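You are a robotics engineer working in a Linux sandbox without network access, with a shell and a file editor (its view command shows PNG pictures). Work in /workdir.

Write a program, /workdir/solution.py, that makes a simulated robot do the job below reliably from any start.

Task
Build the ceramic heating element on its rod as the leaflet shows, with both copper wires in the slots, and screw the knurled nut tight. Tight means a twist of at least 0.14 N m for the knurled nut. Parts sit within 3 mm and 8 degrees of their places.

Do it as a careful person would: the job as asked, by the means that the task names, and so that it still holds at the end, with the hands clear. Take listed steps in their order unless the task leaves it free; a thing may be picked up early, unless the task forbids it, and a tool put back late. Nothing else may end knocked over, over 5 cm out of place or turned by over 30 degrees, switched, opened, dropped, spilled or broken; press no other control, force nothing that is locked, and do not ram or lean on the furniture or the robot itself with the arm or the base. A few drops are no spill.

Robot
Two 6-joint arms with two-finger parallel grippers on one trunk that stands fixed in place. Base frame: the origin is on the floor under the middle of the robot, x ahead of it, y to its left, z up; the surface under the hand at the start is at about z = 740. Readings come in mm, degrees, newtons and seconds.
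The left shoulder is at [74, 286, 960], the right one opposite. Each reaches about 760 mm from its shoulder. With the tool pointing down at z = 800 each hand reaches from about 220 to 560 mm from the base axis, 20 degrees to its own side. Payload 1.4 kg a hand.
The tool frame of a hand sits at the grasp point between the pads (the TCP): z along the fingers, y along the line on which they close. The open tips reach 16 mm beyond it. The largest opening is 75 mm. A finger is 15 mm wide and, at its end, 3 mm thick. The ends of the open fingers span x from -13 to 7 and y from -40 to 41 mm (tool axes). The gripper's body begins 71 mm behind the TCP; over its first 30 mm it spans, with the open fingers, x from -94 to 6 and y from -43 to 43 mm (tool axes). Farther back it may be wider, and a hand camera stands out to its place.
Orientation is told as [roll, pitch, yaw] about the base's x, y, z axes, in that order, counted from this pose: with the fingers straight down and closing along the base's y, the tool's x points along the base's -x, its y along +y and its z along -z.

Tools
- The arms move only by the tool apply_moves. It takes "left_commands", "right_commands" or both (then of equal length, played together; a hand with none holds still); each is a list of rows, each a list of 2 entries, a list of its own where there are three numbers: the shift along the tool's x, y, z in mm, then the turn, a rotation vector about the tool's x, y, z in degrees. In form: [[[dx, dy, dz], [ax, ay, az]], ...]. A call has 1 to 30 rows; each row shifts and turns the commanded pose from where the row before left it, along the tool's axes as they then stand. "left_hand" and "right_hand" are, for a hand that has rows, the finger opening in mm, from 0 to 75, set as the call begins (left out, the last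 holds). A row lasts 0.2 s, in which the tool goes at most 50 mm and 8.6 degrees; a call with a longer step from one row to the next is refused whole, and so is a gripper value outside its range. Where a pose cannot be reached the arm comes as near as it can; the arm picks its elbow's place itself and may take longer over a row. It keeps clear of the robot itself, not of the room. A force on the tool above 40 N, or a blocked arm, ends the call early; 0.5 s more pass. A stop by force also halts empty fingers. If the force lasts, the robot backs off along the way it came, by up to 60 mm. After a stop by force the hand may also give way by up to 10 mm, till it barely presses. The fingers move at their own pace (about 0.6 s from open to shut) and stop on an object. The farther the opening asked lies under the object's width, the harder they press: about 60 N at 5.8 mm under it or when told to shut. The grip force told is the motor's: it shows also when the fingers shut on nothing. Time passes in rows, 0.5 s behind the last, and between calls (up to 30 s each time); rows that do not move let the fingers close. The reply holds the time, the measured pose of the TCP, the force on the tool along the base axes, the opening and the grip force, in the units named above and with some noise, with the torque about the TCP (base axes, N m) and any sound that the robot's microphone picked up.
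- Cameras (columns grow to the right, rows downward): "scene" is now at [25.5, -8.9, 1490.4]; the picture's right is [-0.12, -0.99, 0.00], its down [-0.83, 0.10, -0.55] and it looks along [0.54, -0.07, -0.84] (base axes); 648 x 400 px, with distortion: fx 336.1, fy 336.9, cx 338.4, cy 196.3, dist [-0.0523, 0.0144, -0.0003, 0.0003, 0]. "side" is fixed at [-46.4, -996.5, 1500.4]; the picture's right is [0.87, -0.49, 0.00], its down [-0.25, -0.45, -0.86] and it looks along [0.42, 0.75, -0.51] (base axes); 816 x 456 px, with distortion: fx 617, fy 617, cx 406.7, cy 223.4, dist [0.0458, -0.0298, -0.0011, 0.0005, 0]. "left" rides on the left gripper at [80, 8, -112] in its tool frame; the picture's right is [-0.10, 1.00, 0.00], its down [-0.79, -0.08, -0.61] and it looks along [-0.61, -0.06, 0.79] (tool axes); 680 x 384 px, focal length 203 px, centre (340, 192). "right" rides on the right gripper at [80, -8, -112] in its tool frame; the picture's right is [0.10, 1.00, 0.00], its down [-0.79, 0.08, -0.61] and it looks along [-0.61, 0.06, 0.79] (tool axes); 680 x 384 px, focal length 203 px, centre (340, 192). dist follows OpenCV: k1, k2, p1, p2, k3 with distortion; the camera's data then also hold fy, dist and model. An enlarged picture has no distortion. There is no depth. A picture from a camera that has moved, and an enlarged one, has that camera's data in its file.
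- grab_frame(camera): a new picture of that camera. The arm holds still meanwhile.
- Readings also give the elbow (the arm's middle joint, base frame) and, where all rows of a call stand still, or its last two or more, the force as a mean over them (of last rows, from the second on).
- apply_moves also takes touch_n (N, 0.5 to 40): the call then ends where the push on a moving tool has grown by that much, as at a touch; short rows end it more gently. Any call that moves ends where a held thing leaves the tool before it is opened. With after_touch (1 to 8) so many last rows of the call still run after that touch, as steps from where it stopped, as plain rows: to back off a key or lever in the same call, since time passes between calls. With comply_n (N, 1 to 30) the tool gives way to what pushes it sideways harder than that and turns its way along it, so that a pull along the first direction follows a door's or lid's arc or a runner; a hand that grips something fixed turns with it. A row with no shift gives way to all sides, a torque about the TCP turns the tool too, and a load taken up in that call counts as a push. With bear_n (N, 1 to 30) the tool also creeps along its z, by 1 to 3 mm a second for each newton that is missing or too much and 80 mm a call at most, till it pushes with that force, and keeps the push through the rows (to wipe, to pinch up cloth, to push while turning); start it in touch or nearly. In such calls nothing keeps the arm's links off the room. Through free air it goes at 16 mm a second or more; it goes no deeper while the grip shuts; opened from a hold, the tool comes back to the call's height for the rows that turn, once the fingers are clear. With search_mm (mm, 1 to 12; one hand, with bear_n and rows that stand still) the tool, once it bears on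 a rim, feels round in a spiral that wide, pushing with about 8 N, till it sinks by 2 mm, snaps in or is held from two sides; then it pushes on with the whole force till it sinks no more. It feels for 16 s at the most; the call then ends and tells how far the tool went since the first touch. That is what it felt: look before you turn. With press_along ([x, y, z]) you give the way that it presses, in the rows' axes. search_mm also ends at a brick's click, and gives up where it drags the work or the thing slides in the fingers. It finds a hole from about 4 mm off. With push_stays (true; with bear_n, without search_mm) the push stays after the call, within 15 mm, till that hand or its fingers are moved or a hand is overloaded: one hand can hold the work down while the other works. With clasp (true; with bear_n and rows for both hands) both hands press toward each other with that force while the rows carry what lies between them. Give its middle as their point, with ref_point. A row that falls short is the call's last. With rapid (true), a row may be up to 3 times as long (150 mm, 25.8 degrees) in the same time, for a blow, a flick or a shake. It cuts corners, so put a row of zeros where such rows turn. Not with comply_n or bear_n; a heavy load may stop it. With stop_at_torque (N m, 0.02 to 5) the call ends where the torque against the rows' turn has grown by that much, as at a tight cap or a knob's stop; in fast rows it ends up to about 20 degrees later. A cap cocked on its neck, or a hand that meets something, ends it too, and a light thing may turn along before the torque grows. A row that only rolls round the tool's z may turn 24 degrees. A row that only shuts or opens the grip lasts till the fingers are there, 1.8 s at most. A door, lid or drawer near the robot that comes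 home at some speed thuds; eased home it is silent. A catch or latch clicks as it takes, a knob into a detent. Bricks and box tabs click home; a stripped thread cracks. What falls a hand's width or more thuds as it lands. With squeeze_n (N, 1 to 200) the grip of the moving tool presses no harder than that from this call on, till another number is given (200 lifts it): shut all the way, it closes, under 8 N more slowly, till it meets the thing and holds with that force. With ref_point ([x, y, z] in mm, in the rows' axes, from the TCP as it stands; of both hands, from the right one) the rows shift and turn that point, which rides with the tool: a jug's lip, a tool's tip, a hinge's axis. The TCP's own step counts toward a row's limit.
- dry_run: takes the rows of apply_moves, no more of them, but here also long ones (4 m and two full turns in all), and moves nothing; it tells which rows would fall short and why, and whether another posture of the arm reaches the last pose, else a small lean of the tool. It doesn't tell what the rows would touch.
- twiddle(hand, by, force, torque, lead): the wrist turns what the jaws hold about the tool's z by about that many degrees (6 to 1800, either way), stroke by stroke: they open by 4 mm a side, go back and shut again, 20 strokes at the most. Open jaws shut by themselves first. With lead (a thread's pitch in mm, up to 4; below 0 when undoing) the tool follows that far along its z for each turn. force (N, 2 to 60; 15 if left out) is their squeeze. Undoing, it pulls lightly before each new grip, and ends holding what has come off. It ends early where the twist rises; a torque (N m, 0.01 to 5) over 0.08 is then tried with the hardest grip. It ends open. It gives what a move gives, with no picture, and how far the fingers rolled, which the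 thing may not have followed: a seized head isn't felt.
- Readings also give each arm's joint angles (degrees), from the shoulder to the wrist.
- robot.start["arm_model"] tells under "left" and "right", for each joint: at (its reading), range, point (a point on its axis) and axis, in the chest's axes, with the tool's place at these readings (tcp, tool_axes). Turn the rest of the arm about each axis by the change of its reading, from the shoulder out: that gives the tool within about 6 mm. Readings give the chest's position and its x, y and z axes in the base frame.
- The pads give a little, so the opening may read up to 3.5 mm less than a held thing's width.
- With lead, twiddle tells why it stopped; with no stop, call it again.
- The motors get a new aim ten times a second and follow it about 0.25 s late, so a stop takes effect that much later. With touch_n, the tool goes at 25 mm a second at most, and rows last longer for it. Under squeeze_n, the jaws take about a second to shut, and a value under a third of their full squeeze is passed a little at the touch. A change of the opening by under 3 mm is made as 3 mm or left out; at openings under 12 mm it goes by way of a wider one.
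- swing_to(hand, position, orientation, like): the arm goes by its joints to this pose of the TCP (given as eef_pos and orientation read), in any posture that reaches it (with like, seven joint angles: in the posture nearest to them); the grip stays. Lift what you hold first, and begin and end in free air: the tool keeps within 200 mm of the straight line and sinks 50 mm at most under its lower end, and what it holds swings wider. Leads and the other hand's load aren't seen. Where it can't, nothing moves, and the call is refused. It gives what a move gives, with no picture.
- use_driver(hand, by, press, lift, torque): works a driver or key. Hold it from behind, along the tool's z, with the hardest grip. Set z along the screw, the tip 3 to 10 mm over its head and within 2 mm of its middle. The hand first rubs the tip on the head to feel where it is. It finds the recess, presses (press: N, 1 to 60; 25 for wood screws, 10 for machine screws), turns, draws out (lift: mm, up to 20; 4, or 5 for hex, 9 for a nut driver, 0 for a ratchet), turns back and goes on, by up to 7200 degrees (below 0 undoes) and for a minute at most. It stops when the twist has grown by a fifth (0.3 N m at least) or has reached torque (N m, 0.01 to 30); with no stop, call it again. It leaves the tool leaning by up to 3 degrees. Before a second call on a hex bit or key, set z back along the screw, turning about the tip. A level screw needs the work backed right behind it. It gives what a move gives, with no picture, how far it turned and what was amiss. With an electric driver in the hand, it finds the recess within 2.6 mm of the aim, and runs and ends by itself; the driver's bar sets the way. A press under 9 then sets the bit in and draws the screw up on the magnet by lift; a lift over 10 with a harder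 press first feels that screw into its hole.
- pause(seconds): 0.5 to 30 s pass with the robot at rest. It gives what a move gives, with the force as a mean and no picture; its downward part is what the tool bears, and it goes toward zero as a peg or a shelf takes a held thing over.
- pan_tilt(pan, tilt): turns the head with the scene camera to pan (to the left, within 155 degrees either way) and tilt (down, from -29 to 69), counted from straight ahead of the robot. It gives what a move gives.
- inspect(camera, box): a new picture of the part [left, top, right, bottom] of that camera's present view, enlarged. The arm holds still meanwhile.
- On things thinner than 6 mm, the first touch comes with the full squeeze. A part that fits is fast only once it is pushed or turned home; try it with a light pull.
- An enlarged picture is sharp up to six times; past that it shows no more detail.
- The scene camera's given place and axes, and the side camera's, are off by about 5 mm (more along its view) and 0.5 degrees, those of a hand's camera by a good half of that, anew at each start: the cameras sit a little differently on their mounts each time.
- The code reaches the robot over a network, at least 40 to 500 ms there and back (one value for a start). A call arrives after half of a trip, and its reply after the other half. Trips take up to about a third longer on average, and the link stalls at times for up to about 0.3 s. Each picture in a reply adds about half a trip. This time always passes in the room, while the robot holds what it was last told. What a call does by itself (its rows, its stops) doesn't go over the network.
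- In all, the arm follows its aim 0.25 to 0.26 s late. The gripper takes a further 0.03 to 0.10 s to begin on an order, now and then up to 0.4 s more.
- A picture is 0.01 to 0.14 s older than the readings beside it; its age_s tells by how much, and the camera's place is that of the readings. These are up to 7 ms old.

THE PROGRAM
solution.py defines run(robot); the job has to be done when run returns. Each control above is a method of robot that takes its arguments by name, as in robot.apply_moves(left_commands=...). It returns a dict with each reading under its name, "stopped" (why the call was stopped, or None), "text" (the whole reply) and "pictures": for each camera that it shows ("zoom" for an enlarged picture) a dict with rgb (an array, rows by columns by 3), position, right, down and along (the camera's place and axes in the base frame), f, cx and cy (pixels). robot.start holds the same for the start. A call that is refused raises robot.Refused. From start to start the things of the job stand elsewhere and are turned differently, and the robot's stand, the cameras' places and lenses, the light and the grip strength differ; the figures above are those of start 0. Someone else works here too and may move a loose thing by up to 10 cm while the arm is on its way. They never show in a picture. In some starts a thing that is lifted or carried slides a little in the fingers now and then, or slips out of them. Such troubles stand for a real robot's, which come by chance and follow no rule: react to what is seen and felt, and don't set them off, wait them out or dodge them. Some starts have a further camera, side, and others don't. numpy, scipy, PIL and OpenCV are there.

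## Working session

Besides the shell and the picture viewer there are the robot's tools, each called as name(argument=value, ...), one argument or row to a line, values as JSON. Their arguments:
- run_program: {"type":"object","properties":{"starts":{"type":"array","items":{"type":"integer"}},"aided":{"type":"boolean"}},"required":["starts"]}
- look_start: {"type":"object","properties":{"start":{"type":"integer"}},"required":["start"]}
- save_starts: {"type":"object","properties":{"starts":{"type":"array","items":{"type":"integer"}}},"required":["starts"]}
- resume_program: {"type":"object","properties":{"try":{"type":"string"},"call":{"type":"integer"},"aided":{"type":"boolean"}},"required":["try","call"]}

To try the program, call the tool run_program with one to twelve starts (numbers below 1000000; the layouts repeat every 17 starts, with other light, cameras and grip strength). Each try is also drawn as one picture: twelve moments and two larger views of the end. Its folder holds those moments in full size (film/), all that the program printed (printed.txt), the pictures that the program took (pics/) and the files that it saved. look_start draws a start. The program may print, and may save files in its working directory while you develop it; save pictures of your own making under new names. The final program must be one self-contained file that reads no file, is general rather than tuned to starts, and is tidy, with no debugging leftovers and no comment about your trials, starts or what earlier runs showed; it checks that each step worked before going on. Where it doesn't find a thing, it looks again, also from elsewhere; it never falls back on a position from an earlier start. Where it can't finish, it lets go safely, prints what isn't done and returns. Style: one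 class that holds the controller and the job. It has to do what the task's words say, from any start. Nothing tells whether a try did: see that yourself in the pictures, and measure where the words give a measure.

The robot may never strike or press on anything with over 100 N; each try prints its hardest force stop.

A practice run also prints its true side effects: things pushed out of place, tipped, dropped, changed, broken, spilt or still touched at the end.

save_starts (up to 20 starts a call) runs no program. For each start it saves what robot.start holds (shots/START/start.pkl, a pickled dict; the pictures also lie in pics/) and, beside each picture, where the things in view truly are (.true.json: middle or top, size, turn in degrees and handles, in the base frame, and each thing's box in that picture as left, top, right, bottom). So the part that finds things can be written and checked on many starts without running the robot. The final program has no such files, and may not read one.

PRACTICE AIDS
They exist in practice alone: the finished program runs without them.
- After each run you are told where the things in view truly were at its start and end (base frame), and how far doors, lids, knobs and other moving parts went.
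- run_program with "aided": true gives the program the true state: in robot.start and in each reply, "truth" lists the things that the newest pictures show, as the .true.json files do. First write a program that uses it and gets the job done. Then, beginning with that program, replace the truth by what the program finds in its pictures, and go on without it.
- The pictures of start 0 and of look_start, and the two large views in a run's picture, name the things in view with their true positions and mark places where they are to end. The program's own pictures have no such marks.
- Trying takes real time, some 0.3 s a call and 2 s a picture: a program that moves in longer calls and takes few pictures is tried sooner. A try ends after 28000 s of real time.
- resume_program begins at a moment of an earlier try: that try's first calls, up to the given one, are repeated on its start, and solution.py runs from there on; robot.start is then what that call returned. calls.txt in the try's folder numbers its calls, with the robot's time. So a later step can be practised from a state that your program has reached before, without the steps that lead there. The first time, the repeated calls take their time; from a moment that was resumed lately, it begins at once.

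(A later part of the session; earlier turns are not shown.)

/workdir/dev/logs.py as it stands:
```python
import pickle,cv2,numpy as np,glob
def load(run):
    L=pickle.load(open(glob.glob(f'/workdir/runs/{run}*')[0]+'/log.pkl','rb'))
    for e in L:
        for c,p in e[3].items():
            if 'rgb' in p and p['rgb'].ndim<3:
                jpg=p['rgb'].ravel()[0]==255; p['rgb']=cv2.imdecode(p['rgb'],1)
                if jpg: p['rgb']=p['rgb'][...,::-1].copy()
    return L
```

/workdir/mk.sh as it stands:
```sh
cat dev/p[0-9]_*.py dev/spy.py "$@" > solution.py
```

```bash
cd /workdir && cat dev/p6_stack.py; cat dev/spy.py dev/e9.py dev/t11.py dev/lib.py
```

```text
    # ------------------------------------------------------------ choosing a grasp

    def seat(self, kind, gap):
        """Pose of a part whose underside is `gap` mm above the rod's tip, in the head's frame."""
        return frame((0, 0, gap + kind.height / 2))

    def threading_options(self, hand, kind, grips):
        """For each pose of the part in the tool: its best turn on the rod, and the cost of that."""
        arm, grips = self.arms[hand], np.reshape(grips, (-1, 4, 4))
        outward = heading(self.head[:3, 3] - arm.points[0])
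        holds = np.linalg.inv(grips)
        yaws = np.degrees(np.arctan2(holds[:, 1, 2], holds[:, 0, 2])) + heading(self.head[:3, 0])
        turns = 180 * np.round((outward - yaws) / 180) if kind.slots else wrapped(outward - yaws)
        holds = np.array([frame(axes=turn([0, 0, degrees])) for degrees in turns]) @ holds
        room = np.min([solve(arm, self.head @ self.seat(kind, gap) @ holds)[1] for gap in (30, -self.bare_rod())], 0)
        lean = np.degrees(np.arccos(np.clip(-holds[:, 2, 2], -1, 1)))
        roll = np.degrees(np.arcsin(np.abs(holds[:, 2, 1])))
        cost = np.maximum(0, 25 - room) / 8 + np.abs(lean - 46) / 8 + roll / 8
        if kind.slots:
            slant = np.abs(wrapped(yaws - heading(self.head[:3, 1]), 180))
            cost += np.interp(slant, [0, 20, 32, 50, 65, 90], [0.8, 0, 0, 2, 5, 20])
        fits = (room > 3) & (lean > 30) & (lean < 62) & (roll < 20) & (holds[:, 2, 0] < 0)
        return turns, np.where(fits, cost, np.inf)

    def grasps(self, hand, part):
        """Tool poses that pinch the part across its axis without touching anything, and their costs."""
        arm, kind, middle, axis = self.arms[hand], part.kind, part.pose[:3, 3], part.pose[:3, 2]
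        outward = heading(middle - arm.points[0])
        poses, costs = [], []
        for yaw, lean in product(outward + np.arange(-90, 91, 6), (12, 24, 34, 42, 46, 50, 55)):
            level = tool_axes(yaw, lean)
            across = np.cross(axis, level[:, 2])
            if length(across) > 0.15:
                across = unit(across) * np.sign(across @ level[:, 1] + 1e-9)
                axes = np.c_[np.cross(across, level[:, 2]), across, level[:, 2]]
                poses += [frame(middle - axes @ point, axes) for point in GRIP_POINTS]
                costs += [0.0, 0.5, 2.5]
        poses, costs = np.array(poses), np.array(costs)
        tips, body = self.clearance(poses, 2 * kind.radius + 18, part)
        free = (tips > 1) & (body > 6)
        poses, costs = poses[free], (costs + np.maximum(0, 16 - body) / 3 + np.maximum(0, 2 - tips))[free]
        if not len(poses):
            return poses, costs
        room = np.minimum(solve(arm, poses)[1], solve(arm, frame((0, 0, 45)) @ poses)[1])
        camera = place(inverse(self.head), (poses @ frame(BODY[-1, :3]))[:, :3, 3])
        abroad = np.maximum(0, np.abs(camera[:, 0]) - BOARD[0] - 20)
        costs = costs + np.maximum(0, 25 - room) / 8 + abroad / 15
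        return poses[room > 4], costs[room > 4]

    def plan(self, part):
        """The best way to take the part; `direct` if it can go from there straight on to the rod."""
        options = []
        for hand in HANDS:
            poses, costs = self.grasps(hand, part)
            if len(poses):
                totals = costs + self.threading_options(hand, part.kind, np.linalg.inv(poses) @ part.pose)[1]
                best = np.argmin(totals)
                options.append(Record(hand=hand, hold=inverse(part.pose) @ poses[best], cost=totals[best]))
        return min(options, key=lambda option: option.cost, default=None)

    # ------------------------------------------------------------ picking

    def sight(self, hand, kind, expected, reach, span, doubt):
        """Find a part near its expected pose with a hand camera."""
        view = self.look(hand, expected[:3, 3], span)
        fit = locate([view], kind.model, [expected], reach, doubt)
        fit.pose = keep_turn(kind, fit.pose, expected)
        return fit

    def pick(self, part, plan):
        """Take the part up. False if it is not where it was or does not come along."""
        hand, kind, pose = plan.hand, part.kind, part.pose
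        self.park(other(hand))
        self.travel(hand, nudged(pose @ plan.hold, 45 * UP), 2 * kind.radius + 20)
        fit = self.sight(hand, kind, pose, 24, 85, (20, 5))
        if fit.score < SEEN:
            return False
        self.move(hand, nudged(fit.pose @ plan.hold, 36 * UP), nudged(fit.pose @ plan.hold, 16 * UP), pace=12)
        self.approach(hand, nudged(fit.pose @ plan.hold, 7 * UP))
        for _ in range(3):
            fit = self.sight(hand, kind, fit.pose, 6, 55, (5, 2))
            if fit.score < SEEN:
                return False
            error = difference(self.tool(hand), fit.pose @ plan.hold)
            if length(error[:2]) < 2 and abs(error[2]) < 2:
                break
            self.settle(hand, fit.pose @ plan.hold, 1.3, 1.4)
        self.fingers(hand, 0, squeeze_n=GRIP_FORCE)
        self.load = Record(hand=hand, kind=kind, grip=inverse(self.tool(hand)) @ fit.pose)
        self.loose.remove(part)
        self.move(hand, nudged(self.aim[hand], 55 * UP), pace=12)
        return self.check_load()

    def check_load(self):
        """Measure how the part sits in the fingers. False if it is gone."""
        hand, kind = self.load.hand, self.load.kind
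        if self.gap(hand) < 2 * kind.radius - 7:
            return False
        fit = self.sight(hand, kind, self.tool(hand) @ self.load.grip, 8, 58, (5, 4))
        self.load.grip = inverse(self.tool(hand)) @ fit.pose
        return fit.score > SEEN

    # ------------------------------------------------------------ threading

    def sight_rod(self, hand, expected, reach):
        """Pose of the head as the hand's camera has it, or None."""
        bare, tip = self.bare_rod(), expected[:3, 3]
        model, shown = head_model(bare), min(bare + 25, 120)
        views = [self.look(hand, tip - UP * shown / 2, shown + 2.5 * reach)]
        if bare > 60:
            views.append(self.look(hand, tip - UP * 22, 55 + 2 * reach))
        for view in views if self.load else ():
            view.screens = [(partial(inside, self.load.kind.model[0]), self.tool(hand) @ self.load.grip)]
        doubt = 4 if reach > 10 else 1
        if bare < WIRE_DROP + 10:
            top = self.sight_top(views[0], expected, reach, doubt)
            return top and self.rod_above(views, model, top, expected)
        rolls = (-4, -2, 0, 2, 4) if reach > 10 else (0,)
        guesses = [nudged(expected, degrees=views[0].axes[2] * roll) for roll in rolls]
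        fit = locate(views, model, guesses, reach, (20, doubt))
        guesses = [nudged(fit.pose, degrees=UP * yaw) for yaw in doubt * np.array([-1.5, -0.75, 0, 0.75, 1.5])]
        fit = max((locate(views, model, [guess], 2.5 * doubt, (10, 3), 1) for guess in guesses), key=score_of)
        if fit.score < SEEN:
            return None
        top = self.stacked and self.sight_top(views[0], fit.pose, 5, 1)
        self.note_rod(views, model, fit, top)
        return slid_onto(fit.pose, views[0].eye, top.pose[:3, 3], 0.5) if top else fit.pose

    def sight_top(self, view, head, reach, doubt):
        """Fit of the topmost wide part on the rod, with the place of the rod's tip above it, or None."""
        count = min(self.stacked, ORDER.index(WASHER))
        kind = ORDER[count - 1]
        depth = ROD_LENGTH - sum(part.height for part in ORDER[:count]) + kind.height / 2
        expected = head @ frame((0, 0, -depth))
        guesses = [expected @ frame(axes=turn([0, 0, yaw])) for yaw in ((-7, 0, 7) if kind.slots else (0,))]
        fit = locate([view], kind.model, guesses, reach, (10, doubt + 2))
        fit.head = frame(place(fit.pose, [0, 0, depth]), swing(head[:3, 2], fit.pose[:3, 2]) @ head[:3, :3])
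        self.note_top(view, kind, fit)
        return fit if fit.score > SEEN else None

    def rod_above(self, views, model, top, expected):
        fit = locate(views, model, [top.head], 2, (1.5, 0.7))
        self.note_rod(views, model, fit, top)
        return slid_onto(fit.pose, views[0].eye, top.pose[:3, 3], 1.0) if fit.score > 0.3 else top.head

    def note_rod(self, *a): pass
    def note_top(self, *a): pass

    def thread(self):
        """Bring the held part's hole over the rod's tip and on to it. Gives the head's pose, or None."""
        hand, kind = self.load.hand, self.load.kind
        spin = frame(axes=turn([0, 0, self.threading_options(hand, kind, self.load.grip)[0][0]]))

        def hover(head, gap):
            return head @ self.seat(kind, gap) @ spin @ inverse(self.load.grip)

        self.travel(hand, hover(self.head, 30))
        head = self.check_load() and self.sight_rod(hand, self.head, 24)
        if head is None or head is False:
            return None
        self.move(hand, hover(head, 17), pace=8)
        for beyond in (0, 0, 2, -2, 4, -4, 0):
            self.settle(hand, hover(head, 9), 1.5, 3)
            if not self.check_load():
                return None
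            seen = self.sight_rod(hand, head, 5)
            head = head if seen is None else seen
            ahead = unit(self.tool(hand)[:3, 2] * [1, 1, 0])
            self.settle(hand, nudged(hover(head, 6), ahead * (beyond + 0.5) + 0 * UP), 0.6, 2.5)
            self.dip(hand, self.load_gap(head) + 7)
            if self.load_gap(head) > -5:
                self.dip(hand, 5, 0)
            if not self.check_load():
                return None
            if self.load_gap(head) < -3.5:
                return head
            self.move(hand, hover(head, 20), pace=6)
        return None

    def load_gap(self, head):
        """Height of the held part's underside above the rod's tip."""
        pose = inverse(head) @ self.tool(self.load.hand) @ self.load.grip
        return place(pose, [0, 0, -self.load.kind.height / 2])[2]

    def slide_home(self, head):
        """Lower the threaded part to just above its seat, let it go and draw the hand back."""
        hand, kind = self.load.hand, self.load.kind
        tool = self.tool(hand)
        corner = place(inverse(head) @ tool, [7, 0, 16])[2]
        underside = self.load_gap(head)
        lean = np.radians(angle(-tool[:3, 2], head[:3, 2]))
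        way = min(min(underside, corner) + self.bare_rod() - 3, corner + 87 / np.cos(lean) - 12)
        floor = tool[2, 3] - way
        while self.tool(hand)[2, 3] > floor + 2:
            before = self.tool(hand)[2, 3]
            step = min(30, before - floor)
            self.move(hand, nudged(self.aim[hand], -step * UP), pace=6)
            if before - self.tool(hand)[2, 3] < step / 3:
                break
        self.fingers(hand, 2 * kind.radius + 25)
        self.load = None
        back = -unit(tool[:3, 2] * [1, 1, 0])
        self.move(hand, nudged(self.aim[hand], 45 * back + 20 * UP), pace=15)


# ================================================================ development harness
import pickle, builtins, time, traceback
np.set_printoptions(precision=2, suppress=True, linewidth=220)
_out = open('out.txt', 'w')
def print(*a, **k): builtins.print(*a, **k, file=_out); _out.flush()
LOG = []; TRUTH = {}; CUR = Record(t=0)
class Spy:
    def __init__(s, robot):
        s._r = robot; s.start = robot.start; s.Refused = robot.Refused; s.note('start', {}, robot.start)
    def note(s, name, k, r):
        LOG.append((name, k, {a: b for a, b in r.items() if a != 'pictures'},
                    {c: {a: (b if a != 'rgb' else cv2.imencode('.jpg', b[..., ::-1], [1, 96, cv2.IMWRITE_JPEG_SAMPLING_FACTOR, cv2.IMWRITE_JPEG_SAMPLING_FACTOR_444])[1]) for a, b in p.items()} for c, p in r.get('pictures', {}).items()}))
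        CUR.t = r.get('t', CUR.t)
        if r.get('stopped'): print('  !! stopped', len(LOG) - 1, name, r['stopped'])
        txt = r.get('text', '')
        for line in txt.split('\n'):
            if 'sound' in line.lower() or 'hear' in line.lower(): print('  !! sound', len(LOG) - 1, line)
        for n in {t['name'] for t in r.get('truth', [])}: TRUTH[n] = [t for t in r['truth'] if t['name'] == n]
    def __getattr__(s, name):
        def f(**k):
            r = getattr(s._r, name)(**k); s.note(name, k, r); return r
        return f
def truth(name, near=None):
    L = TRUTH.get(name, [])
    if near is not None and L: L = [min(L, key=lambda t: length(np.array(t['centre']) - near))]
    return [(*map(int, t['centre']), int(t['yaw']), t['tilt']) for t in L]
def overlay(view, *mp):
    im = (255 * (view.rgb[..., ::-1] / view.rgb.max()) ** .7).astype(np.uint8).copy()
    for m, pose in mp:
        for q in outline(view, m, pose)[1]: cv2.circle(im, tuple(np.round(q * 16).astype(int)), 10, (0, 255, 0), -1, cv2.LINE_AA, 4)
    return im[::-1, ::-1].copy() if view.axes[1, 2] > 0 else im
def pic(name, view, *mp): cv2.imwrite(f'v{len(LOG) - 1:04d}_{name}.jpg', overlay(view, *mp))
def say(*a): print(f'[{len(LOG) - 1} {CUR.t:.0f}s]', *a)
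def save(): pickle.dump(LOG, open('log.pkl', 'wb'))
class Dev(Job):
    def show(s,h,tag=''):
        r=s.readings; say(tag,h[0],s.tool(h)[:3,3],'err',difference(s.tool(h),s.aim[h]),'F',r[h+'_force'],'M',r[h+'_moment'],'gap',r[h+'_finger_gap'],r[h+'_finger_force'])
    def look(s,*a):
        s.view=super().look(*a); return s.view
    def sight(s,hand,kind,expected,*a):
        f=super().sight(hand,kind,expected,*a); pic(kind.name[-4:].strip(),s.view,(kind.model,f.pose))
        say('sight',hand[0],kind.name,round(f.score,2),difference(f.pose,expected),'grip',(inverse(s.tool(hand))@f.pose)[:3,3],'gap',s.gap(hand),truth(kind.name,f.pose[:3,3])); return f
    def note_rod(s,views,model,fit,top):
        pic('rod',views[0],(model,fit.pose)); say('  rod fit',round(fit.score,2),difference(fit.pose,s.head),top and place(inverse(fit.pose),top.pose[:3,3]))
    def note_top(s,view,kind,fit):
        pic('top',view,(kind.model,fit.pose)); say('  top fit',round(fit.score,2),difference(fit.head,s.head))
    def sight_rod(s,hand,*a):
        h=super().sight_rod(hand,*a)
        if h is not None and s.load:
            P=s.tool(hand)@s.load.grip; T=truth(s.load.kind.name,P[:3,3]); TH=truth('element head')
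            rel=s.head[:3,:3]@place(inverse(h),P[:3,3]); a=heading(s.tool(hand)[:3,2])
            if T and TH: say('ROD',hand[0],'az',round(a),'rel',rel,'err(fwd,left,up)',turn([0,0,-a])@(rel-(np.array(T[0][:3])-TH[0][:3]-[0,0,81])),TH[0])
        return h
    def dip(s,hand,*a):
        T=s.load and truth(s.load.kind.name,s.tool(hand)[:3,3]); super().dip(hand,*a)
        if s.load: say('dip',T,'->',truth(s.load.kind.name,s.tool(hand)[:3,3]),truth('element head'))
    def settle(s,hand,*a):
        n=len(LOG); ok=super().settle(hand,*a); say('settle',len(LOG)-n,ok,difference(s.tool(hand),a[0])); return ok
    def plan(s,part):
        t=time.time(); p=super().plan(part)
        if p is None: say('no plan'); return p
        T=part.pose@p.hold; say('plan',part.kind.name,part.pose[:3,3],p.hand,'yaw',round(heading(T[:3,2])),'lean',round(angle(T[:3,2],-UP)),'cost',round(p.cost,1),inverse(p.hold)[:3,3],round(time.time()-t,1)); return p
    def truth_survey(s):
        K={k.name:k for k in ORDER}; t=TRUTH['element head'][0]; s.head=frame(np.array(t['centre'])+[0,0,81],turn([0,0,t['yaw']]))
        s.loose=[Record(kind=K[n],pose=frame(t['centre'],turn([0,0,t['yaw']]))) for n in K for t in TRUTH.get(n,[]) if length(np.array(t['centre'][:2])-s.head[:2,3])>10]
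        if not s.posts: s.posts=[p.pose[:3,3] for p in s.loose if p.kind in (DISC,WASHER)]
def run(robot):
    s=Dev(Spy(robot))
    try:
        for h in HANDS: s.park(h)
        s.call('pan_tilt',pan=0,tilt=55); s.call('grab_frame',camera='scene'); s.truth_survey()
        for K in ORDER:
            part=min((p for p in s.loose if p.kind is K),key=lambda p:length(p.pose[:3,3]-s.head[:3,3]))
            if not s.pick(part,s.plan(part)): say('PICK FAILED'); break
            if K is NUT: break
            head=s.thread()
            if head is None: say('THREAD FAILED'); break
            h=s.load.hand; s.slide_home(head); s.stacked+=1
            s.sight_rod(h,head,12); say('DONE',K.name,truth(K.name,s.head[:3,3]),truth('element head'))
    except Exception: print(traceback.format_exc())
    save()
exec(open('/workdir/dev/lib.py').read())
import json,time
def layout(n):
    T={}
    for f in glob.glob(f'/workdir/shots/{n}/**/*.true.json',recursive=True):
        for t in json.load(open(f))['things']: T[(t['name'],tuple(t['centre']))]=t
    s=Job(Record(start=pickle.load(open(f'/workdir/shots/{n}/start.pkl','rb'))))
    d=[t for t in T.values() if t['name']=='end disc'][0]
    s.head=frame([520,d['centre'][1]+210,914],turn([0,0,-90])); K={k.name:k for k in ORDER}
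    s.loose=[Record(kind=K[t['name']],pose=frame(t['centre'],turn([0,0,t['yaw']])),tilt=t['tilt']) for t in T.values() if t['name'] in K]
    s.posts=[p.pose[:3,3] for p in s.loose if p.kind in (DISC,WASHER)]
    return s
if __name__=='__main__':
  for n in range(17):
    s=layout(n); out=[]; t=time.time()
    for K in ORDER:
        part=min((p for p in s.loose if p.kind is K),key=lambda p:length(p.pose[:3,3]-s.head[:3,3]))
        p=s.plan(part)
        if part.tilt: out.append('tilted')
        elif p is None: out.append('NONE')
        else:
            T=part.pose@p.hold; sp=s.threading_options(p.hand,K,inverse(p.hold))[0][0]; I=s.head@frame(axes=turn([0,0,sp]))@p.hold
            out.append(f"{p.hand[0]}{heading(T[:3,2]):4.0f}/{angle(T[:3,2],-UP):2.0f}>{heading(I[:3,2]):3.0f} c{p.cost:.1f}")
        s.loose.remove(part); s.stacked+=1
    print(f'{n:2d}',' | '.join(f'{o:18s}' for o in out),round(time.time()-t,1))
import sys; sys.path.insert(0,'/workdir/dev'); sys.path.insert(0,'/workdir')
from logs import *; from mos import mosaic
import glob as _g
exec(compile(''.join(open(_f).read() for _f in sorted(_g.glob('/workdir/dev/p[0-9]_*.py'))),'/workdir/solution.py','exec'))
np.set_printoptions(precision=2,suppress=True,linewidth=220)
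def overlay(view, *mp):
    im = (255 * (view.rgb[..., ::-1] / view.rgb.max()) ** .7).astype(np.uint8).copy()
    for m, pose in mp:
        for q in outline(view, m, pose)[1]: cv2.circle(im, tuple(np.round(q * 16).astype(int)), 10, (0, 255, 0), -1, cv2.LINE_AA, 4)
    return im[::-1, ::-1].copy() if view.axes[1, 2] > 0 else im
def tool_at(L,i,h):
    r=[e[2] for e in L[:i+1] if h+'_eef_pos' in e[2]][-1]
    return frame(r[h+'_eef_pos'],Rotation.from_euler('xyz',r[h+'_orientation'],degrees=True).as_matrix()@np.diag([-1,1,-1.]))
def true_at(L,i,name):
    for e in L[i::-1]:
        T=[t for t in e[2].get('truth',[]) if t['name']==name]
        if T: return T
def replay(L):
    """commanded poses after each call"""
    s=L[0][2]; chest=frame(s['chest position'],np.array(s['chest axes']).T)
    arms={h:arm_of(s['arm_model'][h],chest) for h in ('left','right')}
    aim={h:tool_at(L,0,h) for h in arms}; out=[]
    for i,e in enumerate(L):
        rows={}
        for h in arms:
            if h+'_commands' in e[1]:
                rows[h]=[]
                for d,w in e[1][h+'_commands']: aim[h]=aim[h]@frame(d,turn(w)); rows[h].append(aim[h])
                if e[2]['stopped']: aim[h]=tool_at(L,i,h)
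        out.append(rows)
    return arms,out
```

```bash
cd /workdir && sed -i 's/        self.loose.remove(part)/        self.loose = [rest for rest in self.loose if rest is not part]/' dev/p6_stack.py && sed -i 's/s.loose.remove(part);/s.loose=[r for r in s.loose if r is not part];/' dev/t11.py && nproc && python3 dev/t11.py
```

```text
2
 0 tilted             | l -51/46>-34 c0.5  | tilted             | r  35/46>-24 c0.0  | r  -1/46> 23 c0.0  | r  19/46> 23 c1.3  | l -95/46>-41 c0.5  2.2
 1 l -70/46> 14 c0.3  | r  48/46> 23 c0.6  | l  63/34>-34 c2.7  | l -19/46>-30 c0.0  | r -20/46> 33 c0.0  | r  19/46> 33 c1.3  | r -61/46> 33 c0.5  2.4
 2 r  53/46> 29 c0.0  | r  32/34> 55 c4.7  | r  20/46> 21 c0.0  | r  46/46> 24 c0.0  | r  29/46> 24 c0.0  | r  43/46> 24 c1.3  | r -36/46> 24 c0.5  2.2
 3 r -50/46> 37 c2.2  | l -38/46>-19 c0.1  | l  58/46>-30 c0.0  | l -25/46> 15 c0.2  | r  -2/46> 33 c0.0  | r  31/46> 33 c1.3  | l  -2/46>-33 c0.5  2.6
 4 r -79/34> 22 c1.7  | r  59/46>-20 c0.9  | l -27/46>  7 c0.5  | l  68/46>-37 c0.6  | r  -2/46> 33 c0.0  | l  -4/46>-33 c1.3  | l  19/46>-33 c0.5  2.4
 5 r  24/46> 37 c3.6  | l  -5/46>-43 c1.2  | l -12/46> 15 c0.2  | l -55/46>-74 c19.6 | r   4/46> 33 c0.0  | r -17/46> 33 c1.3  | r  13/46> 33 c0.5  2.0
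 6 l -20/46>-21 c0.0  | NONE               | r  56/46> 28 c0.0  | l -55/46>-41 c10.1 | r  -2/46> 33 c0.0  | l -28/46>-33 c1.3  | r -42/46> 33 c0.5  2.3
 7 l -56/46>-16 c0.4  | l-102/50> 27 c3.9  | r   3/42> 26 c0.5  | l -34/46> 16 c0.3  | r  -2/46> 33 c0.0  | r  31/46> 33 c1.3  | l -11/46>-33 c0.5  2.2
 8 l -59/46> 16 c2.0  | l  40/42>-21 c0.5  | l  53/46>-26 c0.0  | l -19/46> 20 c0.9  | r  -8/46> 33 c0.0  | l  -4/46>-33 c1.3  | l -98/46>-33 c0.5  1.8
 9 r  91/46> 13 c0.3  | r  42/50> -5 c2.2  | l  29/46> 24 c0.0  | r  17/46> 32 c0.0  | r  -2/46> 37 c0.0  | r  85/46> 37 c1.3  | tilted             2.5
10 l-105/46> -9 c0.5  | l -51/46> 18 c1.1  | l  21/46>-26 c0.0  | tilted             | r  -2/46> 33 c0.0  | l -10/46>-33 c1.3  | l   5/46>-33 c0.5  2.4
11 r  64/42>-10 c0.9  | l  30/46>-32 c0.3  | r  13/46>-27 c0.0  | tilted             | r -13/46> 29 c0.0  | r  37/46> 29 c1.3  | l -67/46>-37 c0.5  2.6
12 r -44/46> 45 c1.8  | l  32/46> 27 c0.0  | l  65/46>-32 c0.0  | l  86/42>-25 c0.5  | r  -3/46> 41 c0.0  | l  16/46>-23 c1.3  | l -79/46>-23 c0.5  2.6
13 r  48/34>-13 c1.9  | l -44/50>  1 c3.6  | r  96/46>-31 c0.3  | l  29/46> -6 c1.5  | r -13/46> 29 c0.0  | r  37/46> 29 c1.3  | r -33/46> 29 c0.5  2.3
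14 l -33/46>-30 c0.0  | l -18/46>-22 c0.0  | l  66/46>-32 c0.0  | l -49/46>-27 c8.5  | r  -2/46> 33 c0.0  | l -10/46>-33 c1.3  | l -30/46>-33 c0.5  2.3
15 l -24/46> 28 c0.0  | r  16/46> 28 c0.0  | l  39/46>-25 c0.0  | tilted             | r   4/46> 37 c0.0  | r  91/46> 37 c1.3  | l -76/46>-29 c0.5  2.3
16 tilted             | r   5/46> 23 c0.0  | l -17/46>  4 c2.2  | l  83/42>-58 c6.2  | r -19/46> 29 c0.0  | l -73/46>-37 c1.3  | tilted             2.4
```

```bash
cd /workdir && sh mk.sh dev/e9.py && python3 -c "import solution"
```

```text
(no output)
```

run_program(
  starts=[1,8,12],
  aided=true,
)

```text
start 1: the program ran to its end; ended at 324 s after 175 calls; force stops 0; side effects: none; picture: runs/012_start1/film.png
truly, at the start (base frame, mm): cold spacer middle [503.0, 117.0, 763.0], turned 6.0 degrees; wound bobbin middle [411.0, 176.0, 766.0], turned 101.0 degrees; wound bobbin middle [479.0, 189.0, 766.0], turned 7.0 degrees; wound bobbin middle [569.0, -74.0, 766.0], turned -65.0 degrees; end disc middle [550.0, -210.0, 767.0], turned -90.0 degrees; thick washer middle [460.0, -110.0, 763.0], turned -90.0 degrees; knurled nut middle [509.0, -163.0, 759.0], turned -168.0 degrees; blue t-shirt middle [472.0, -448.0, 784.0], its own corners (two of the hem, then the upper outer ends) [[378.0, -456.0, 743.0], [482.0, -429.0, 742.0], [391.0, -576.0, 752.0], [403.0, -388.0, 741.0]], the middle of its top edge [582.0, -479.0, 744.0], 12% lying open; element head middle [520.0, 0.0, 833.0], turned -90.0 degrees; element kit board middle [520.0, 0.0, 754.0], turned -90.0 degrees; folded blue t-shirt middle [381.0, -802.0, 769.0], turned -89.0 degrees; folded blue t-shirt middle [387.0, -798.0, 749.0], turned -91.0 degrees
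truly, at the end (base frame, mm): cold spacer middle [521.0, -1.0, 789.0], turned 92.0 degrees; wound bobbin middle [520.0, 0.0, 870.0], turned 89.0 degrees; wound bobbin middle [521.0, 0.0, 842.0], turned -90.0 degrees; wound bobbin middle [521.0, -1.0, 814.0], turned -90.0 degrees; end disc middle [520.0, -1.0, 890.0], turned -37.0 degrees; thick washer middle [461.0, -110.0, 763.0], turned -91.0 degrees; knurled nut middle [509.0, -163.0, 759.0], turned -168.0 degrees; element head middle [520.0, 0.0, 833.0], turned -90.0 degrees; element kit board middle [520.0, 0.0, 754.0], turned -90.0 degrees; blue t-shirt middle [472.0, -448.0, 784.0], its own corners (two of the hem, then the upper outer ends) [[378.0, -456.0, 743.0], [482.0, -429.0, 742.0], [391.0, -576.0, 752.0], [403.0, -388.0, 741.0]], the middle of its top edge [582.0, -479.0, 744.0], 12% lying open; dry element leaflet middle [783.0, 13.0, 873.0], turned -94.0 degrees

start 8: the program ran to its end; ended at 5 s after 4 calls; force stops 0; side effects: none; picture: runs/012_start8/film.png
truly, at the start (base frame, mm): cold spacer middle [631.0, 189.0, 763.0], turned 15.0 degrees; wound bobbin middle [552.0, 241.0, 766.0], turned 51.0 degrees; wound bobbin middle [540.0, 125.0, 766.0], turned 151.0 degrees; wound bobbin middle [447.0, 208.0, 766.0], turned -11.0 degrees; end disc middle [550.0, -210.0, 767.0], turned -90.0 degrees; thick washer middle [460.0, -110.0, 763.0], turned -90.0 degrees; knurled nut middle [400.0, 37.0, 759.0], turned -75.0 degrees; blue t-shirt middle [472.0, -447.0, 784.0], its own corners (two of the hem, then the upper outer ends) [[378.0, -455.0, 743.0], [482.0, -428.0, 742.0], [391.0, -576.0, 752.0], [403.0, -388.0, 741.0]], the middle of its top edge [582.0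, -479.0, 744.0], 12% lying open; folded blue t-shirt middle [381.0, -802.0, 769.0], turned -89.0 degrees; folded blue t-shirt middle [387.0, -798.0, 749.0], turned -91.0 degrees
truly, at the end (base frame, mm): cold spacer middle [631.0, 189.0, 763.0], turned 15.0 degrees; wound bobbin middle [552.0, 241.0, 766.0], turned 51.0 degrees; wound bobbin middle [540.0, 125.0, 766.0], turned 151.0 degrees; wound bobbin middle [447.0, 208.0, 766.0], turned -11.0 degrees; end disc middle [550.0, -210.0, 767.0], turned -90.0 degrees; thick washer middle [460.0, -110.0, 763.0], turned -90.0 degrees; knurled nut middle [400.0, 37.0, 759.0], turned -75.0 degrees; blue t-shirt middle [472.0, -447.0, 784.0], its own corners (two of the hem, then the upper outer ends) [[378.0, -455.0, 743.0], [482.0, -428.0, 742.0], [391.0, -576.0, 752.0], [403.0, -388.0, 741.0]], the middle of its top edge [582.0, -479.0, 744.0], 12% lying open; folded blue t-shirt middle [381.0, -802.0, 769.0], turned -89.0 degrees; folded blue t-shirt middle [387.0, -798.0, 749.0], turned -91.0 degrees

start 12: the program ran to its end; ended at 11 s after 6 calls; force stops 0; side effects: none; picture: runs/012_start12/film.png
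truly, at the start (base frame, mm): cold spacer middle [612.0, -145.0, 763.0], turned -179.0 degrees; wound bobbin middle [523.0, 342.0, 766.0], turned -173.0 degrees; wound bobbin middle [414.0, 196.0, 766.0], turned 95.0 degrees; wound bobbin middle [510.0, 410.0, 754.0], turned 21.0 degrees; end disc middle [550.0, -110.0, 767.0], turned -90.0 degrees; thick washer middle [460.0, -10.0, 763.0], turned -90.0 degrees; knurled nut middle [445.0, -136.0, 759.0], turned -7.0 degrees; blue t-shirt middle [472.0, -348.0, 784.0], its own corners (two of the hem, then the upper outer ends) [[378.0, -356.0, 743.0], [482.0, -329.0, 742.0], [391.0, -476.0, 752.0], [403.0, -288.0, 741.0]], the middle of its top edge [582.0, -379.0, 744.0], 12% lying open; element head middle [520.0, 100.0, 833.0], turned -90.0 degrees; element kit board middle [520.0, 100.0, 754.0], turned -90.0 degrees
truly, at the end (base frame, mm): cold spacer middle [603.0, -94.0, 763.0], turned -177.0 degrees; wound bobbin middle [523.0, 342.0, 766.0], turned -173.0 degrees; wound bobbin middle [414.0, 196.0, 766.0], turned 95.0 degrees; wound bobbin middle [510.0, 410.0, 754.0], turned 21.0 degrees; end disc middle [550.0, -110.0, 767.0], turned -90.0 degrees; thick washer middle [460.0, -10.0, 763.0], turned -90.0 degrees; knurled nut middle [445.0, -136.0, 759.0], turned -7.0 degrees; blue t-shirt middle [472.0, -348.0, 784.0], its own corners (two of the hem, then the upper outer ends) [[378.0, -356.0, 743.0], [482.0, -329.0, 742.0], [391.0, -476.0, 752.0], [403.0, -288.0, 741.0]], the middle of its top edge [582.0, -379.0, 744.0], 12% lying open; element head middle [520.0, 100.0, 833.0], turned -90.0 degrees; element kit board middle [520.0, 100.0, 754.0], turned -90.0 degrees; dry element leaflet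 middle [793.0, 120.0, 873.0], turned -90.0 degrees
```

```bash
cd /workdir; cat runs/012_start1/out.txt; echo ======; cat runs/012_start8/out.txt; echo =====; cat runs/012_start12/out.txt
```

```text
[4 5s] plan cold spacer [503. 117. 763.] left yaw -70 lean 46 cost 0.3 [ 3. -0. 10.] 0.3
[6 10s] sight l cold spacer 0.86 [ 0.9  -2.51 11.52 -2.15 -2.44 -0.07] grip [24.31  0.76 39.71] gap 55.1 [(503, 117, 763, 6, 0)]
[9 15s] sight l cold spacer 0.56 [-0.65  3.07 -0.73  0.04  0.07  0.28] grip [11.42  0.73 13.57] gap 55.1 [(503, 117, 763, 6, 0)]
[10 19s] settle 1 True [ 0.56 -0.7   0.26  0.02 -0.18 -0.06]
[11 19s] sight l cold spacer 0.51 [-0.46 -0.08 -0.09 -0.02 -0.02 -0.12] grip [ 3.86 -0.78  9.52] gap 55.1 [(503, 117, 763, 6, 0)]
[14 23s] sight l cold spacer 0.77 [ 1.94  1.33 -0.06  0.23 -0.02  1.06] grip [4.56 1.82 9.33] gap 34.9 [(499, 119, 805, 7, 2)]
[16 27s] sight l cold spacer 0.67 [ 0.32  0.05 -1.05 -0.06  0.24 -0.05] grip [ 5.1   1.82 10.29] gap 34.9 [(529, 8, 954, 89, 3)]
[18 27s]   rod fit 0.76 [ -4.96 -11.23  11.86  -3.51  -3.3    0.56] 0
[18 27s] ROD l az 11 rel [ 8.88  7.86 38.83] err(fwd,left,up) [-0.14 -0.12 -1.17] (520, 0, 833, -90, 0)
[21 37s] settle 2 True [-1.42  0.62 -2.79  0.28  0.54 -0.01]
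[22 37s] sight l cold spacer 0.72 [ 0.08  0.16  1.12 -0.17 -0.15  0.17] grip [4.18 1.89 9.62] gap 34.9 [(519, -2, 933, 90, 1)]
[24 37s]   rod fit 0.81 [-4.69 -8.39 11.62 -3.7  -2.6   0.76] 0
[24 37s] ROD l az 10 rel [-2.04 -1.94 18.5 ] err(fwd,left,up) [-1.02  0.23 -0.5 ] (520, 0, 833, -90, 0)
[25 42s] settle 1 True [ 0.17  0.39 -1.2   0.04  0.12 -0.07]
[26 43s] dip [(521, 1, 930, 90, 0)] -> [(522, 0, 920, 90, 1)] [(520, 0, 833, -90, 0)]
[27 43s] sight l cold spacer 0.69 [ 0.35  0.31 -0.03 -0.06 -0.02 -0.03] grip [3.92 2.11 9.94] gap 34.9 [(522, 0, 920, 90, 1)]
[35 53s]   top fit 0.73 [-11.9   -3.22  11.97  -4.04  -2.01   2.97]
[35 53s]   rod fit 0.74 [-8.72 -3.56  9.72 -4.22 -0.69  2.92] [  -0.65   -0.24 -122.66]
[35 53s] DONE cold spacer [(520, 1, 789, 93, 0)] [(520, 0, 833, -90, 0)]
[35 53s] plan wound bobbin [569. -74. 766.] right yaw 48 lean 46 cost 0.6 [ 3. -0. 10.] 0.2
[38 64s] sight r wound bobbin 0.82 [-2.23 -9.6  -9.69 -1.25  3.3   1.09] grip [56.09 -0.16 46.93] gap 55.1 [(569, -74, 766, -65, 0)]
[41 70s] sight r wound bobbin 0.84 [ 2.91  0.14 -0.37  0.16  0.07 -0.16] grip [ 9.12 -1.3  17.57] gap 55.1 [(569, -74, 766, -65, 0)]
[45 84s] settle 4 True [-0.86  0.53 -0.2   0.1   0.14  0.08]
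[46 84s] sight r wound bobbin 0.83 [-0.07  1.48 -0.23  0.07 -0.02  0.14] grip [ 2.11 -0.01 10.87] gap 55.1 [(569, -74, 766, -65, 0)]
[49 88s] sight r wound bobbin 0.73 [ 0.15  0.06 -0.3   0.1   0.02 -0.19] grip [ 2.34 -0.17 11.21] gap 34.9 [(564, -76, 808, -65, 1)]
[51 91s] sight r wound bobbin 0.77 [ 0.24 -0.02  0.46 -0.18 -0.09 -0.  ] grip [ 1.87 -0.29 11.04] gap 34.9 [(514, 11, 965, -91, 3)]
[53 91s]   top fit 0.0 [ -3.86 -13.51  -3.15  -2.47   3.21   1.32]
[53 91s]   rod fit 0.79 [  1.07 -11.72 -11.45  -2.47   3.21   1.32] None
[53 91s] ROD r az 24 rel [-6.91 10.65 49.65] err(fwd,left,up) [-0.98  0.05 -1.35] (520, 0, 833, -90, 0)
[55 98s] settle 1 True [-0.92 -1.06 -1.44 -0.31  0.42  0.23]
[56 98s] sight r wound bobbin 0.74 [ 0.37 -0.62  0.01  0.18  0.03  0.05] grip [ 1.81 -1.01 11.09] gap 34.9 [(519, -1, 936, -90, 0)]
[58 98s]   top fit 0.78 [  0.98 -10.29  -6.92  -3.22   3.4    1.33]
[58 98s]   rod fit 0.79 [  2.45 -11.91 -11.52  -2.26   3.25   1.31] [   0.63   -2.04 -120.41]
[58 98s] ROD r az 24 rel [-1.02 -0.87 21.03] err(fwd,left,up) [ 0.03  0.13 -0.97] (520, 0, 833, -90, 0)
[61 110s] settle 3 True [ 0.08 -0.23 -0.43 -0.12  0.29  0.13]
[62 112s] dip [(520, -1, 934, -90, 0)] -> [(520, 0, 921, -90, 1)] [(520, 0, 833, -90, 0)]
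[63 112s] sight r wound bobbin 0.75 [-0.55  0.48  0.07 -0.05  0.03 -0.1 ] grip [ 1.99 -0.35 10.83] gap 34.9 [(520, 0, 921, -90, 1)]
[71 121s]   top fit 0.78 [  4.89  -5.65 -14.81  -2.42   3.61   5.03]
[71 121s]   rod fit 0.79 [ 11.7   -2.45 -16.85  -2.87   4.81   5.01] [  1.99  -5.08 -98.66]
[71 121s] DONE wound bobbin [(520, 0, 814, -90, 0)] [(520, 0, 833, -90, 0)]
[71 121s] plan wound bobbin [479. 189. 766.] left yaw 63 lean 34 cost 2.7 [ 4.  0. 12.] 0.3
[74 131s] sight l wound bobbin 0.89 [ -0.03 -10.61   5.65  -2.19  -3.09   0.97] grip [36.37 -4.18 43.75] gap 56.2 [(479, 189, 766, 7, 0)]
[77 136s] sight l wound bobbin 0.8 [-1.95  2.02 -0.66 -0.16  0.04  0.11] grip [ 8.23  3.87 21.02] gap 56.2 [(479, 189, 766, 7, 0)]
[80 147s] settle 3 True [-0.29 -0.94  0.1   0.03  0.   -0.15]
[81 147s] sight l wound bobbin 0.83 [-0.37  0.29 -0.07 -0.03 -0.08 -0.02] grip [ 3.17  0.63 12.7 ] gap 56.2 [(479, 189, 766, 7, 0)]
[84 151s] sight l wound bobbin 0.73 [-0.2   0.15  0.26 -0.12 -0.09 -0.26] grip [ 3.21  1.73 12.53] gap 34.6 [(473, 192, 811, 7, 1)]
[86 156s] sight l wound bobbin 0.8 [-0.17 -0.68 -0.17  0.07 -0.23 -0.18] grip [ 3.11  1.07 12.8 ] gap 34.6 [(523, 9, 952, -90, 3)]
[88 156s]   top fit 0.78 [-1.8  -7.83 16.33 -3.52 -2.03  0.02]
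[88 156s]   rod fit 0.76 [-0.27 -9.59 12.37 -2.83 -1.6   0.02] [ -0.35  -0.66 -95.9 ]
[88 156s] ROD l az -33 rel [ 1.56  9.84 37.48] err(fwd,left,up) [-1.66 -0.08  0.48] (520, 0, 833, -90, 0)
[92 169s] settle 3 True [-0.28 -0.45  0.78 -0.1  -0.02 -0.21]
[93 169s] sight l wound bobbin 0.74 [ 0.16  0.71  0.31 -0.16 -0.12  0.06] grip [ 3.12  1.74 12.38] gap 34.6 [(522, -3, 937, -91, 0)]
[95 169s]   top fit 0.79 [-1.98 -6.31 16.66 -3.2  -2.13  0.07]
[95 169s]   rod fit 0.73 [-1.24 -6.85 13.74 -3.33 -2.27  0.07] [ -0.6   -0.87 -97.02]
[95 169s] ROD l az -36 rel [ 1.25 -2.79 22.47] err(fwd,left,up) [-0.73 -0.27 -0.53] (520, 0, 833, -90, 0)
[97 177s] settle 2 True [-0.34 -0.17  0.83 -0.02  0.1   0.09]
[98 179s] dip [(521, -1, 935, -90, 0)] -> [(521, -1, 923, -90, 1)] [(520, 0, 833, -90, 0)]
[99 179s] sight l wound bobbin 0.79 [ 0.37  0.39  0.18  0.04 -0.   -0.06] grip [ 2.92  2.27 12.28] gap 34.6 [(521, -1, 923, -90, 1)]
[105 187s]   top fit 0.7 [-5.12 -0.06 15.49 -3.25 -2.07 -0.76]
[105 187s]   rod fit 0.75 [-2.28 -1.77 13.76 -3.37 -2.31 -0.76] [ -1.71  -3.09 -70.06]
[105 187s] DONE wound bobbin [(520, 0, 842, -90, 0)] [(520, 0, 833, -91, 0)]
[105 187s] plan wound bobbin [411. 176. 766.] left yaw -19 lean 46 cost 0.0 [ 3.  0. 10.] 0.4
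[107 190s] sight l wound bobbin 0.74 [-1.67 -3.53 12.73 -2.56 -2.62 -0.1 ] grip [34.03 -3.03 33.24] gap 55.4 [(411, 176, 766, 101, 0)]
[110 196s] sight l wound bobbin 0.75 [-2.03  0.52  0.06  0.02 -0.14 -0.2 ] grip [15.26  0.06 15.45] gap 55.4 [(411, 176, 766, 101, 0)]
[112 203s] settle 2 True [-0.86  0.19  0.34  0.07  0.1   0.01]
[113 203s] sight l wound bobbin 0.82 [-0.74  0.33 -0.1   0.06  0.19  0.08] grip [ 3.27  0.18 10.34] gap 55.4 [(411, 176, 766, 101, 0)]
[116 207s] sight l wound bobbin 0.75 [ 0.04  1.24  0.21 -0.04 -0.01 -0.24] grip [3.52 1.22 9.83] gap 34.6 [(408, 178, 813, 100, 1)]
[118 210s] sight l wound bobbin 0.77 [ 0.95  0.54 -1.18  0.11  0.11  0.07] grip [ 3.98  2.16 11.05] gap 34.6 [(524, 9, 943, 90, 4)]
[119 210s]   top fit 0.67 [-4.13 -6.63 17.29 -3.12 -2.23 -1.13]
[119 210s]   rod fit 0.75 [-1.84 -7.84 14.49 -3.56 -2.77 -1.12] [ -1.53  -2.85 -69.02]
[119 210s] ROD l az -30 rel [ 3.95  9.09 28.11] err(fwd,left,up) [-0.09  0.05 -0.89] (520, 0, 833, -91, 0)
[123 223s] settle 3 True [-0.45  0.88 -0.57  0.24  0.19  0.05]
[124 223s] sight l wound bobbin 0.74 [-0.51 -0.3   0.79 -0.08 -0.12 -0.04] grip [ 3.56  1.62 10.34] gap 34.6 [(520, -1, 937, 89, 1)]
[125 223s]   top fit 0.67 [-4.35 -5.91 17.73 -3.16 -2.43 -0.7 ]
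[125 223s]   rod fit 0.77 [-2.33 -6.61 15.72 -3.36 -2.18 -0.71] [ -0.82  -1.63 -69.87]
[125 223s] ROD l az -33 rel [-1.32 -0.03 22.42] err(fwd,left,up) [-1.63  0.1  -0.58] (520, 0, 833, -91, 0)
[127 231s] settle 2 True [ 0.2   0.44  0.91 -0.12 -0.03  0.03]
[128 233s] dip [(522, -1, 936, 89, 0)] -> [(521, 0, 917, 89, 2)] [(520, 0, 833, -91, 0)]
[129 233s] sight l wound bobbin 0.75 [ 0.25  0.62  0.29  0.03 -0.02  0.08] grip [ 3.4   2.27 10.05] gap 34.6 [(521, 0, 917, 89, 2)]
[134 239s]   top fit 0.7 [-6.14 -1.9  17.32 -3.36 -2.16 -0.71]
[134 239s]   rod fit 0.61 [-5.79 -2.36 16.47 -3.29 -2.04 -0.84] [ -0.35  -0.23 -43.11]
[134 239s] DONE wound bobbin [(520, 0, 870, 89, 0)] [(520, 0, 833, -91, 0)]
[134 239s] plan end disc [ 550. -210.  767.] right yaw -20 lean 46 cost 0.0 [ 3.  0. 10.] 0.3
[137 248s] sight r end disc 0.76 [ -4.71  -4.13 -11.53  -1.33   4.54   0.  ] grip [45.48 -4.9  49.2 ] gap 55.8 [(550, -210, 767, -90, 0)]
[140 253s] sight r end disc 0.8 [ 3.09 -1.21  0.19  0.04 -0.13  0.  ] grip [10.33 -3.32 19.42] gap 55.8 [(550, -210, 767, -90, 0)]
[142 261s] settle 2 True [-0.27  0.23 -0.86 -0.04  0.02 -0.01]
[143 261s] sight r end disc 0.78 [ 1.04  0.43 -0.5   0.06  0.02 -0.01] grip [ 1.87  0.62 10.5 ] gap 55.8 [(550, -210, 767, -90, 0)]
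[146 265s] sight r end disc 0.71 [-0.15 -1.03 -0.17 -0.01  0.19 -0.  ] grip [ 1.94 -0.39 10.87] gap 34.9 [(546, -212, 812, -90, 1)]
[148 268s] sight r end disc 0.76 [-0.59  0.15  0.13 -0.1   0.01 -0.  ] grip [ 2.13  0.06 10.48] gap 34.9 [(517, 9, 973, -38, 4)]
[149 268s]   top fit 0.69 [ -0.38 -11.6  -10.47  -2.84   3.51   0.  ]
[149 268s]   rod fit 0.65 [ -0.53 -12.07 -11.28  -2.95   3.9   -0.04] [ -0.51   0.39 -43.15]
[149 268s] ROD r az 33 rel [-3.73  8.77 57.49] err(fwd,left,up) [-0.74  0.2  -1.51] (520, 0, 833, -91, 0)
[151 274s] settle 1 True [-0.42 -0.08 -0.47 -0.11  0.28  0.17]
[152 274s] sight r end disc 0.76 [-0.15 -0.33 -0.03 -0.07 -0.    0.  ] grip [ 2.38 -0.13 10.3 ] gap 34.9 [(518, 0, 928, -37, 1)]
[153 274s]   top fit 0.63 [  2.06 -11.68 -10.4   -2.35   3.48  -0.05]
[153 274s]   rod fit 0.79 [  2.41 -11.73 -11.41  -2.52   3.62  -0.2 ] [ -0.14  -0.3  -43.01]
[153 274s] ROD r az 33 rel [-2.82 -0.2  13.97] err(fwd,left,up) [-0.8   0.28 -0.03] (520, 0, 833, -91, 0)
[159 297s] settle 6 True [-0.1  -0.2  -0.27 -0.03  0.1   0.14]
[160 299s] dip [(521, -1, 926, -37, 1)] -> [(520, -1, 913, -37, 2)] [(520, 0, 833, -91, 0)]
[161 299s] sight r end disc 0.76 [ 0.39  0.04  0.1   0.03 -0.01 -0.  ] grip [ 2.05 -0.31 10.45] gap 34.9 [(520, -1, 913, -37, 2)]
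[165 303s]   top fit 0.74 [  0.7  -10.39 -14.12  -2.26   3.44  -0.2 ]
[165 303s]   rod fit 0.54 [  0.49 -10.13 -14.53  -2.31   3.57  -0.1 ] [  0.26   0.24 -23.59]
[165 303s] DONE end disc [(520, -1, 890, -37, 0)] [(520, 0, 833, -91, 0)]
[165 303s] plan thick washer [ 460. -110.  763.] right yaw 19 lean 46 cost 1.3 [ 3. -0. 10.] 0.4
[167 306s] sight r thick washer 0.8 [ -9.17 -14.    -6.75  -2.06   2.92   0.  ] grip [ 58.19 -12.48  39.38] gap 40.0 [(460, -110, 763, -90, 0)]
[170 312s] sight r thick washer 0.78 [-1.05  1.46 -3.45 -0.16  0.87 -0.02] grip [13.55  0.71 19.23] gap 40.0 [(460, -110, 763, -90, 0)]
[172 319s] settle 2 True [-0.07 -0.42 -1.16  0.02  0.21  0.08]
[173 319s] sight r thick washer 0.78 [ 0.83  0.46 -0.61  0.06 -0.01 -0.  ] grip [ 1.75  0.5  10.35] gap 40.0 [(460, -110, 763, -90, 0)]
[175 324s] PICK FAILED
======
Traceback (most recent call last):
  File "solution.py", line 884, in run
    s.call('pan_tilt',pan=0,tilt=55); s.call('grab_frame',camera='scene'); s.truth_survey()
                                                                           ~~~~~~~~~~~~~~^^
  File "solution.py", line 877, in truth_survey
    K={k.name:k for k in ORDER}; t=TRUTH['element head'][0]; s.head=frame(np.array(t['centre'])+[0,0,81],turn([0,0,t['yaw']]))
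                                   ~~~~~^^^^^^^^^^^^^^^^
KeyError: 'element head'

=====
[4 6s] plan cold spacer [ 612. -145.  763.] right yaw -44 lean 46 cost 1.8 [ 3.  0. 10.] 0.3
[6 11s] sight r cold spacer 0.15 [-12.86  10.7   -8.3    2.07   5.    -0.31] grip [62.07 -4.04 41.32] gap 55.0 [(603, -94, 763, -177, 0)]
[6 11s] PICK FAILED
```

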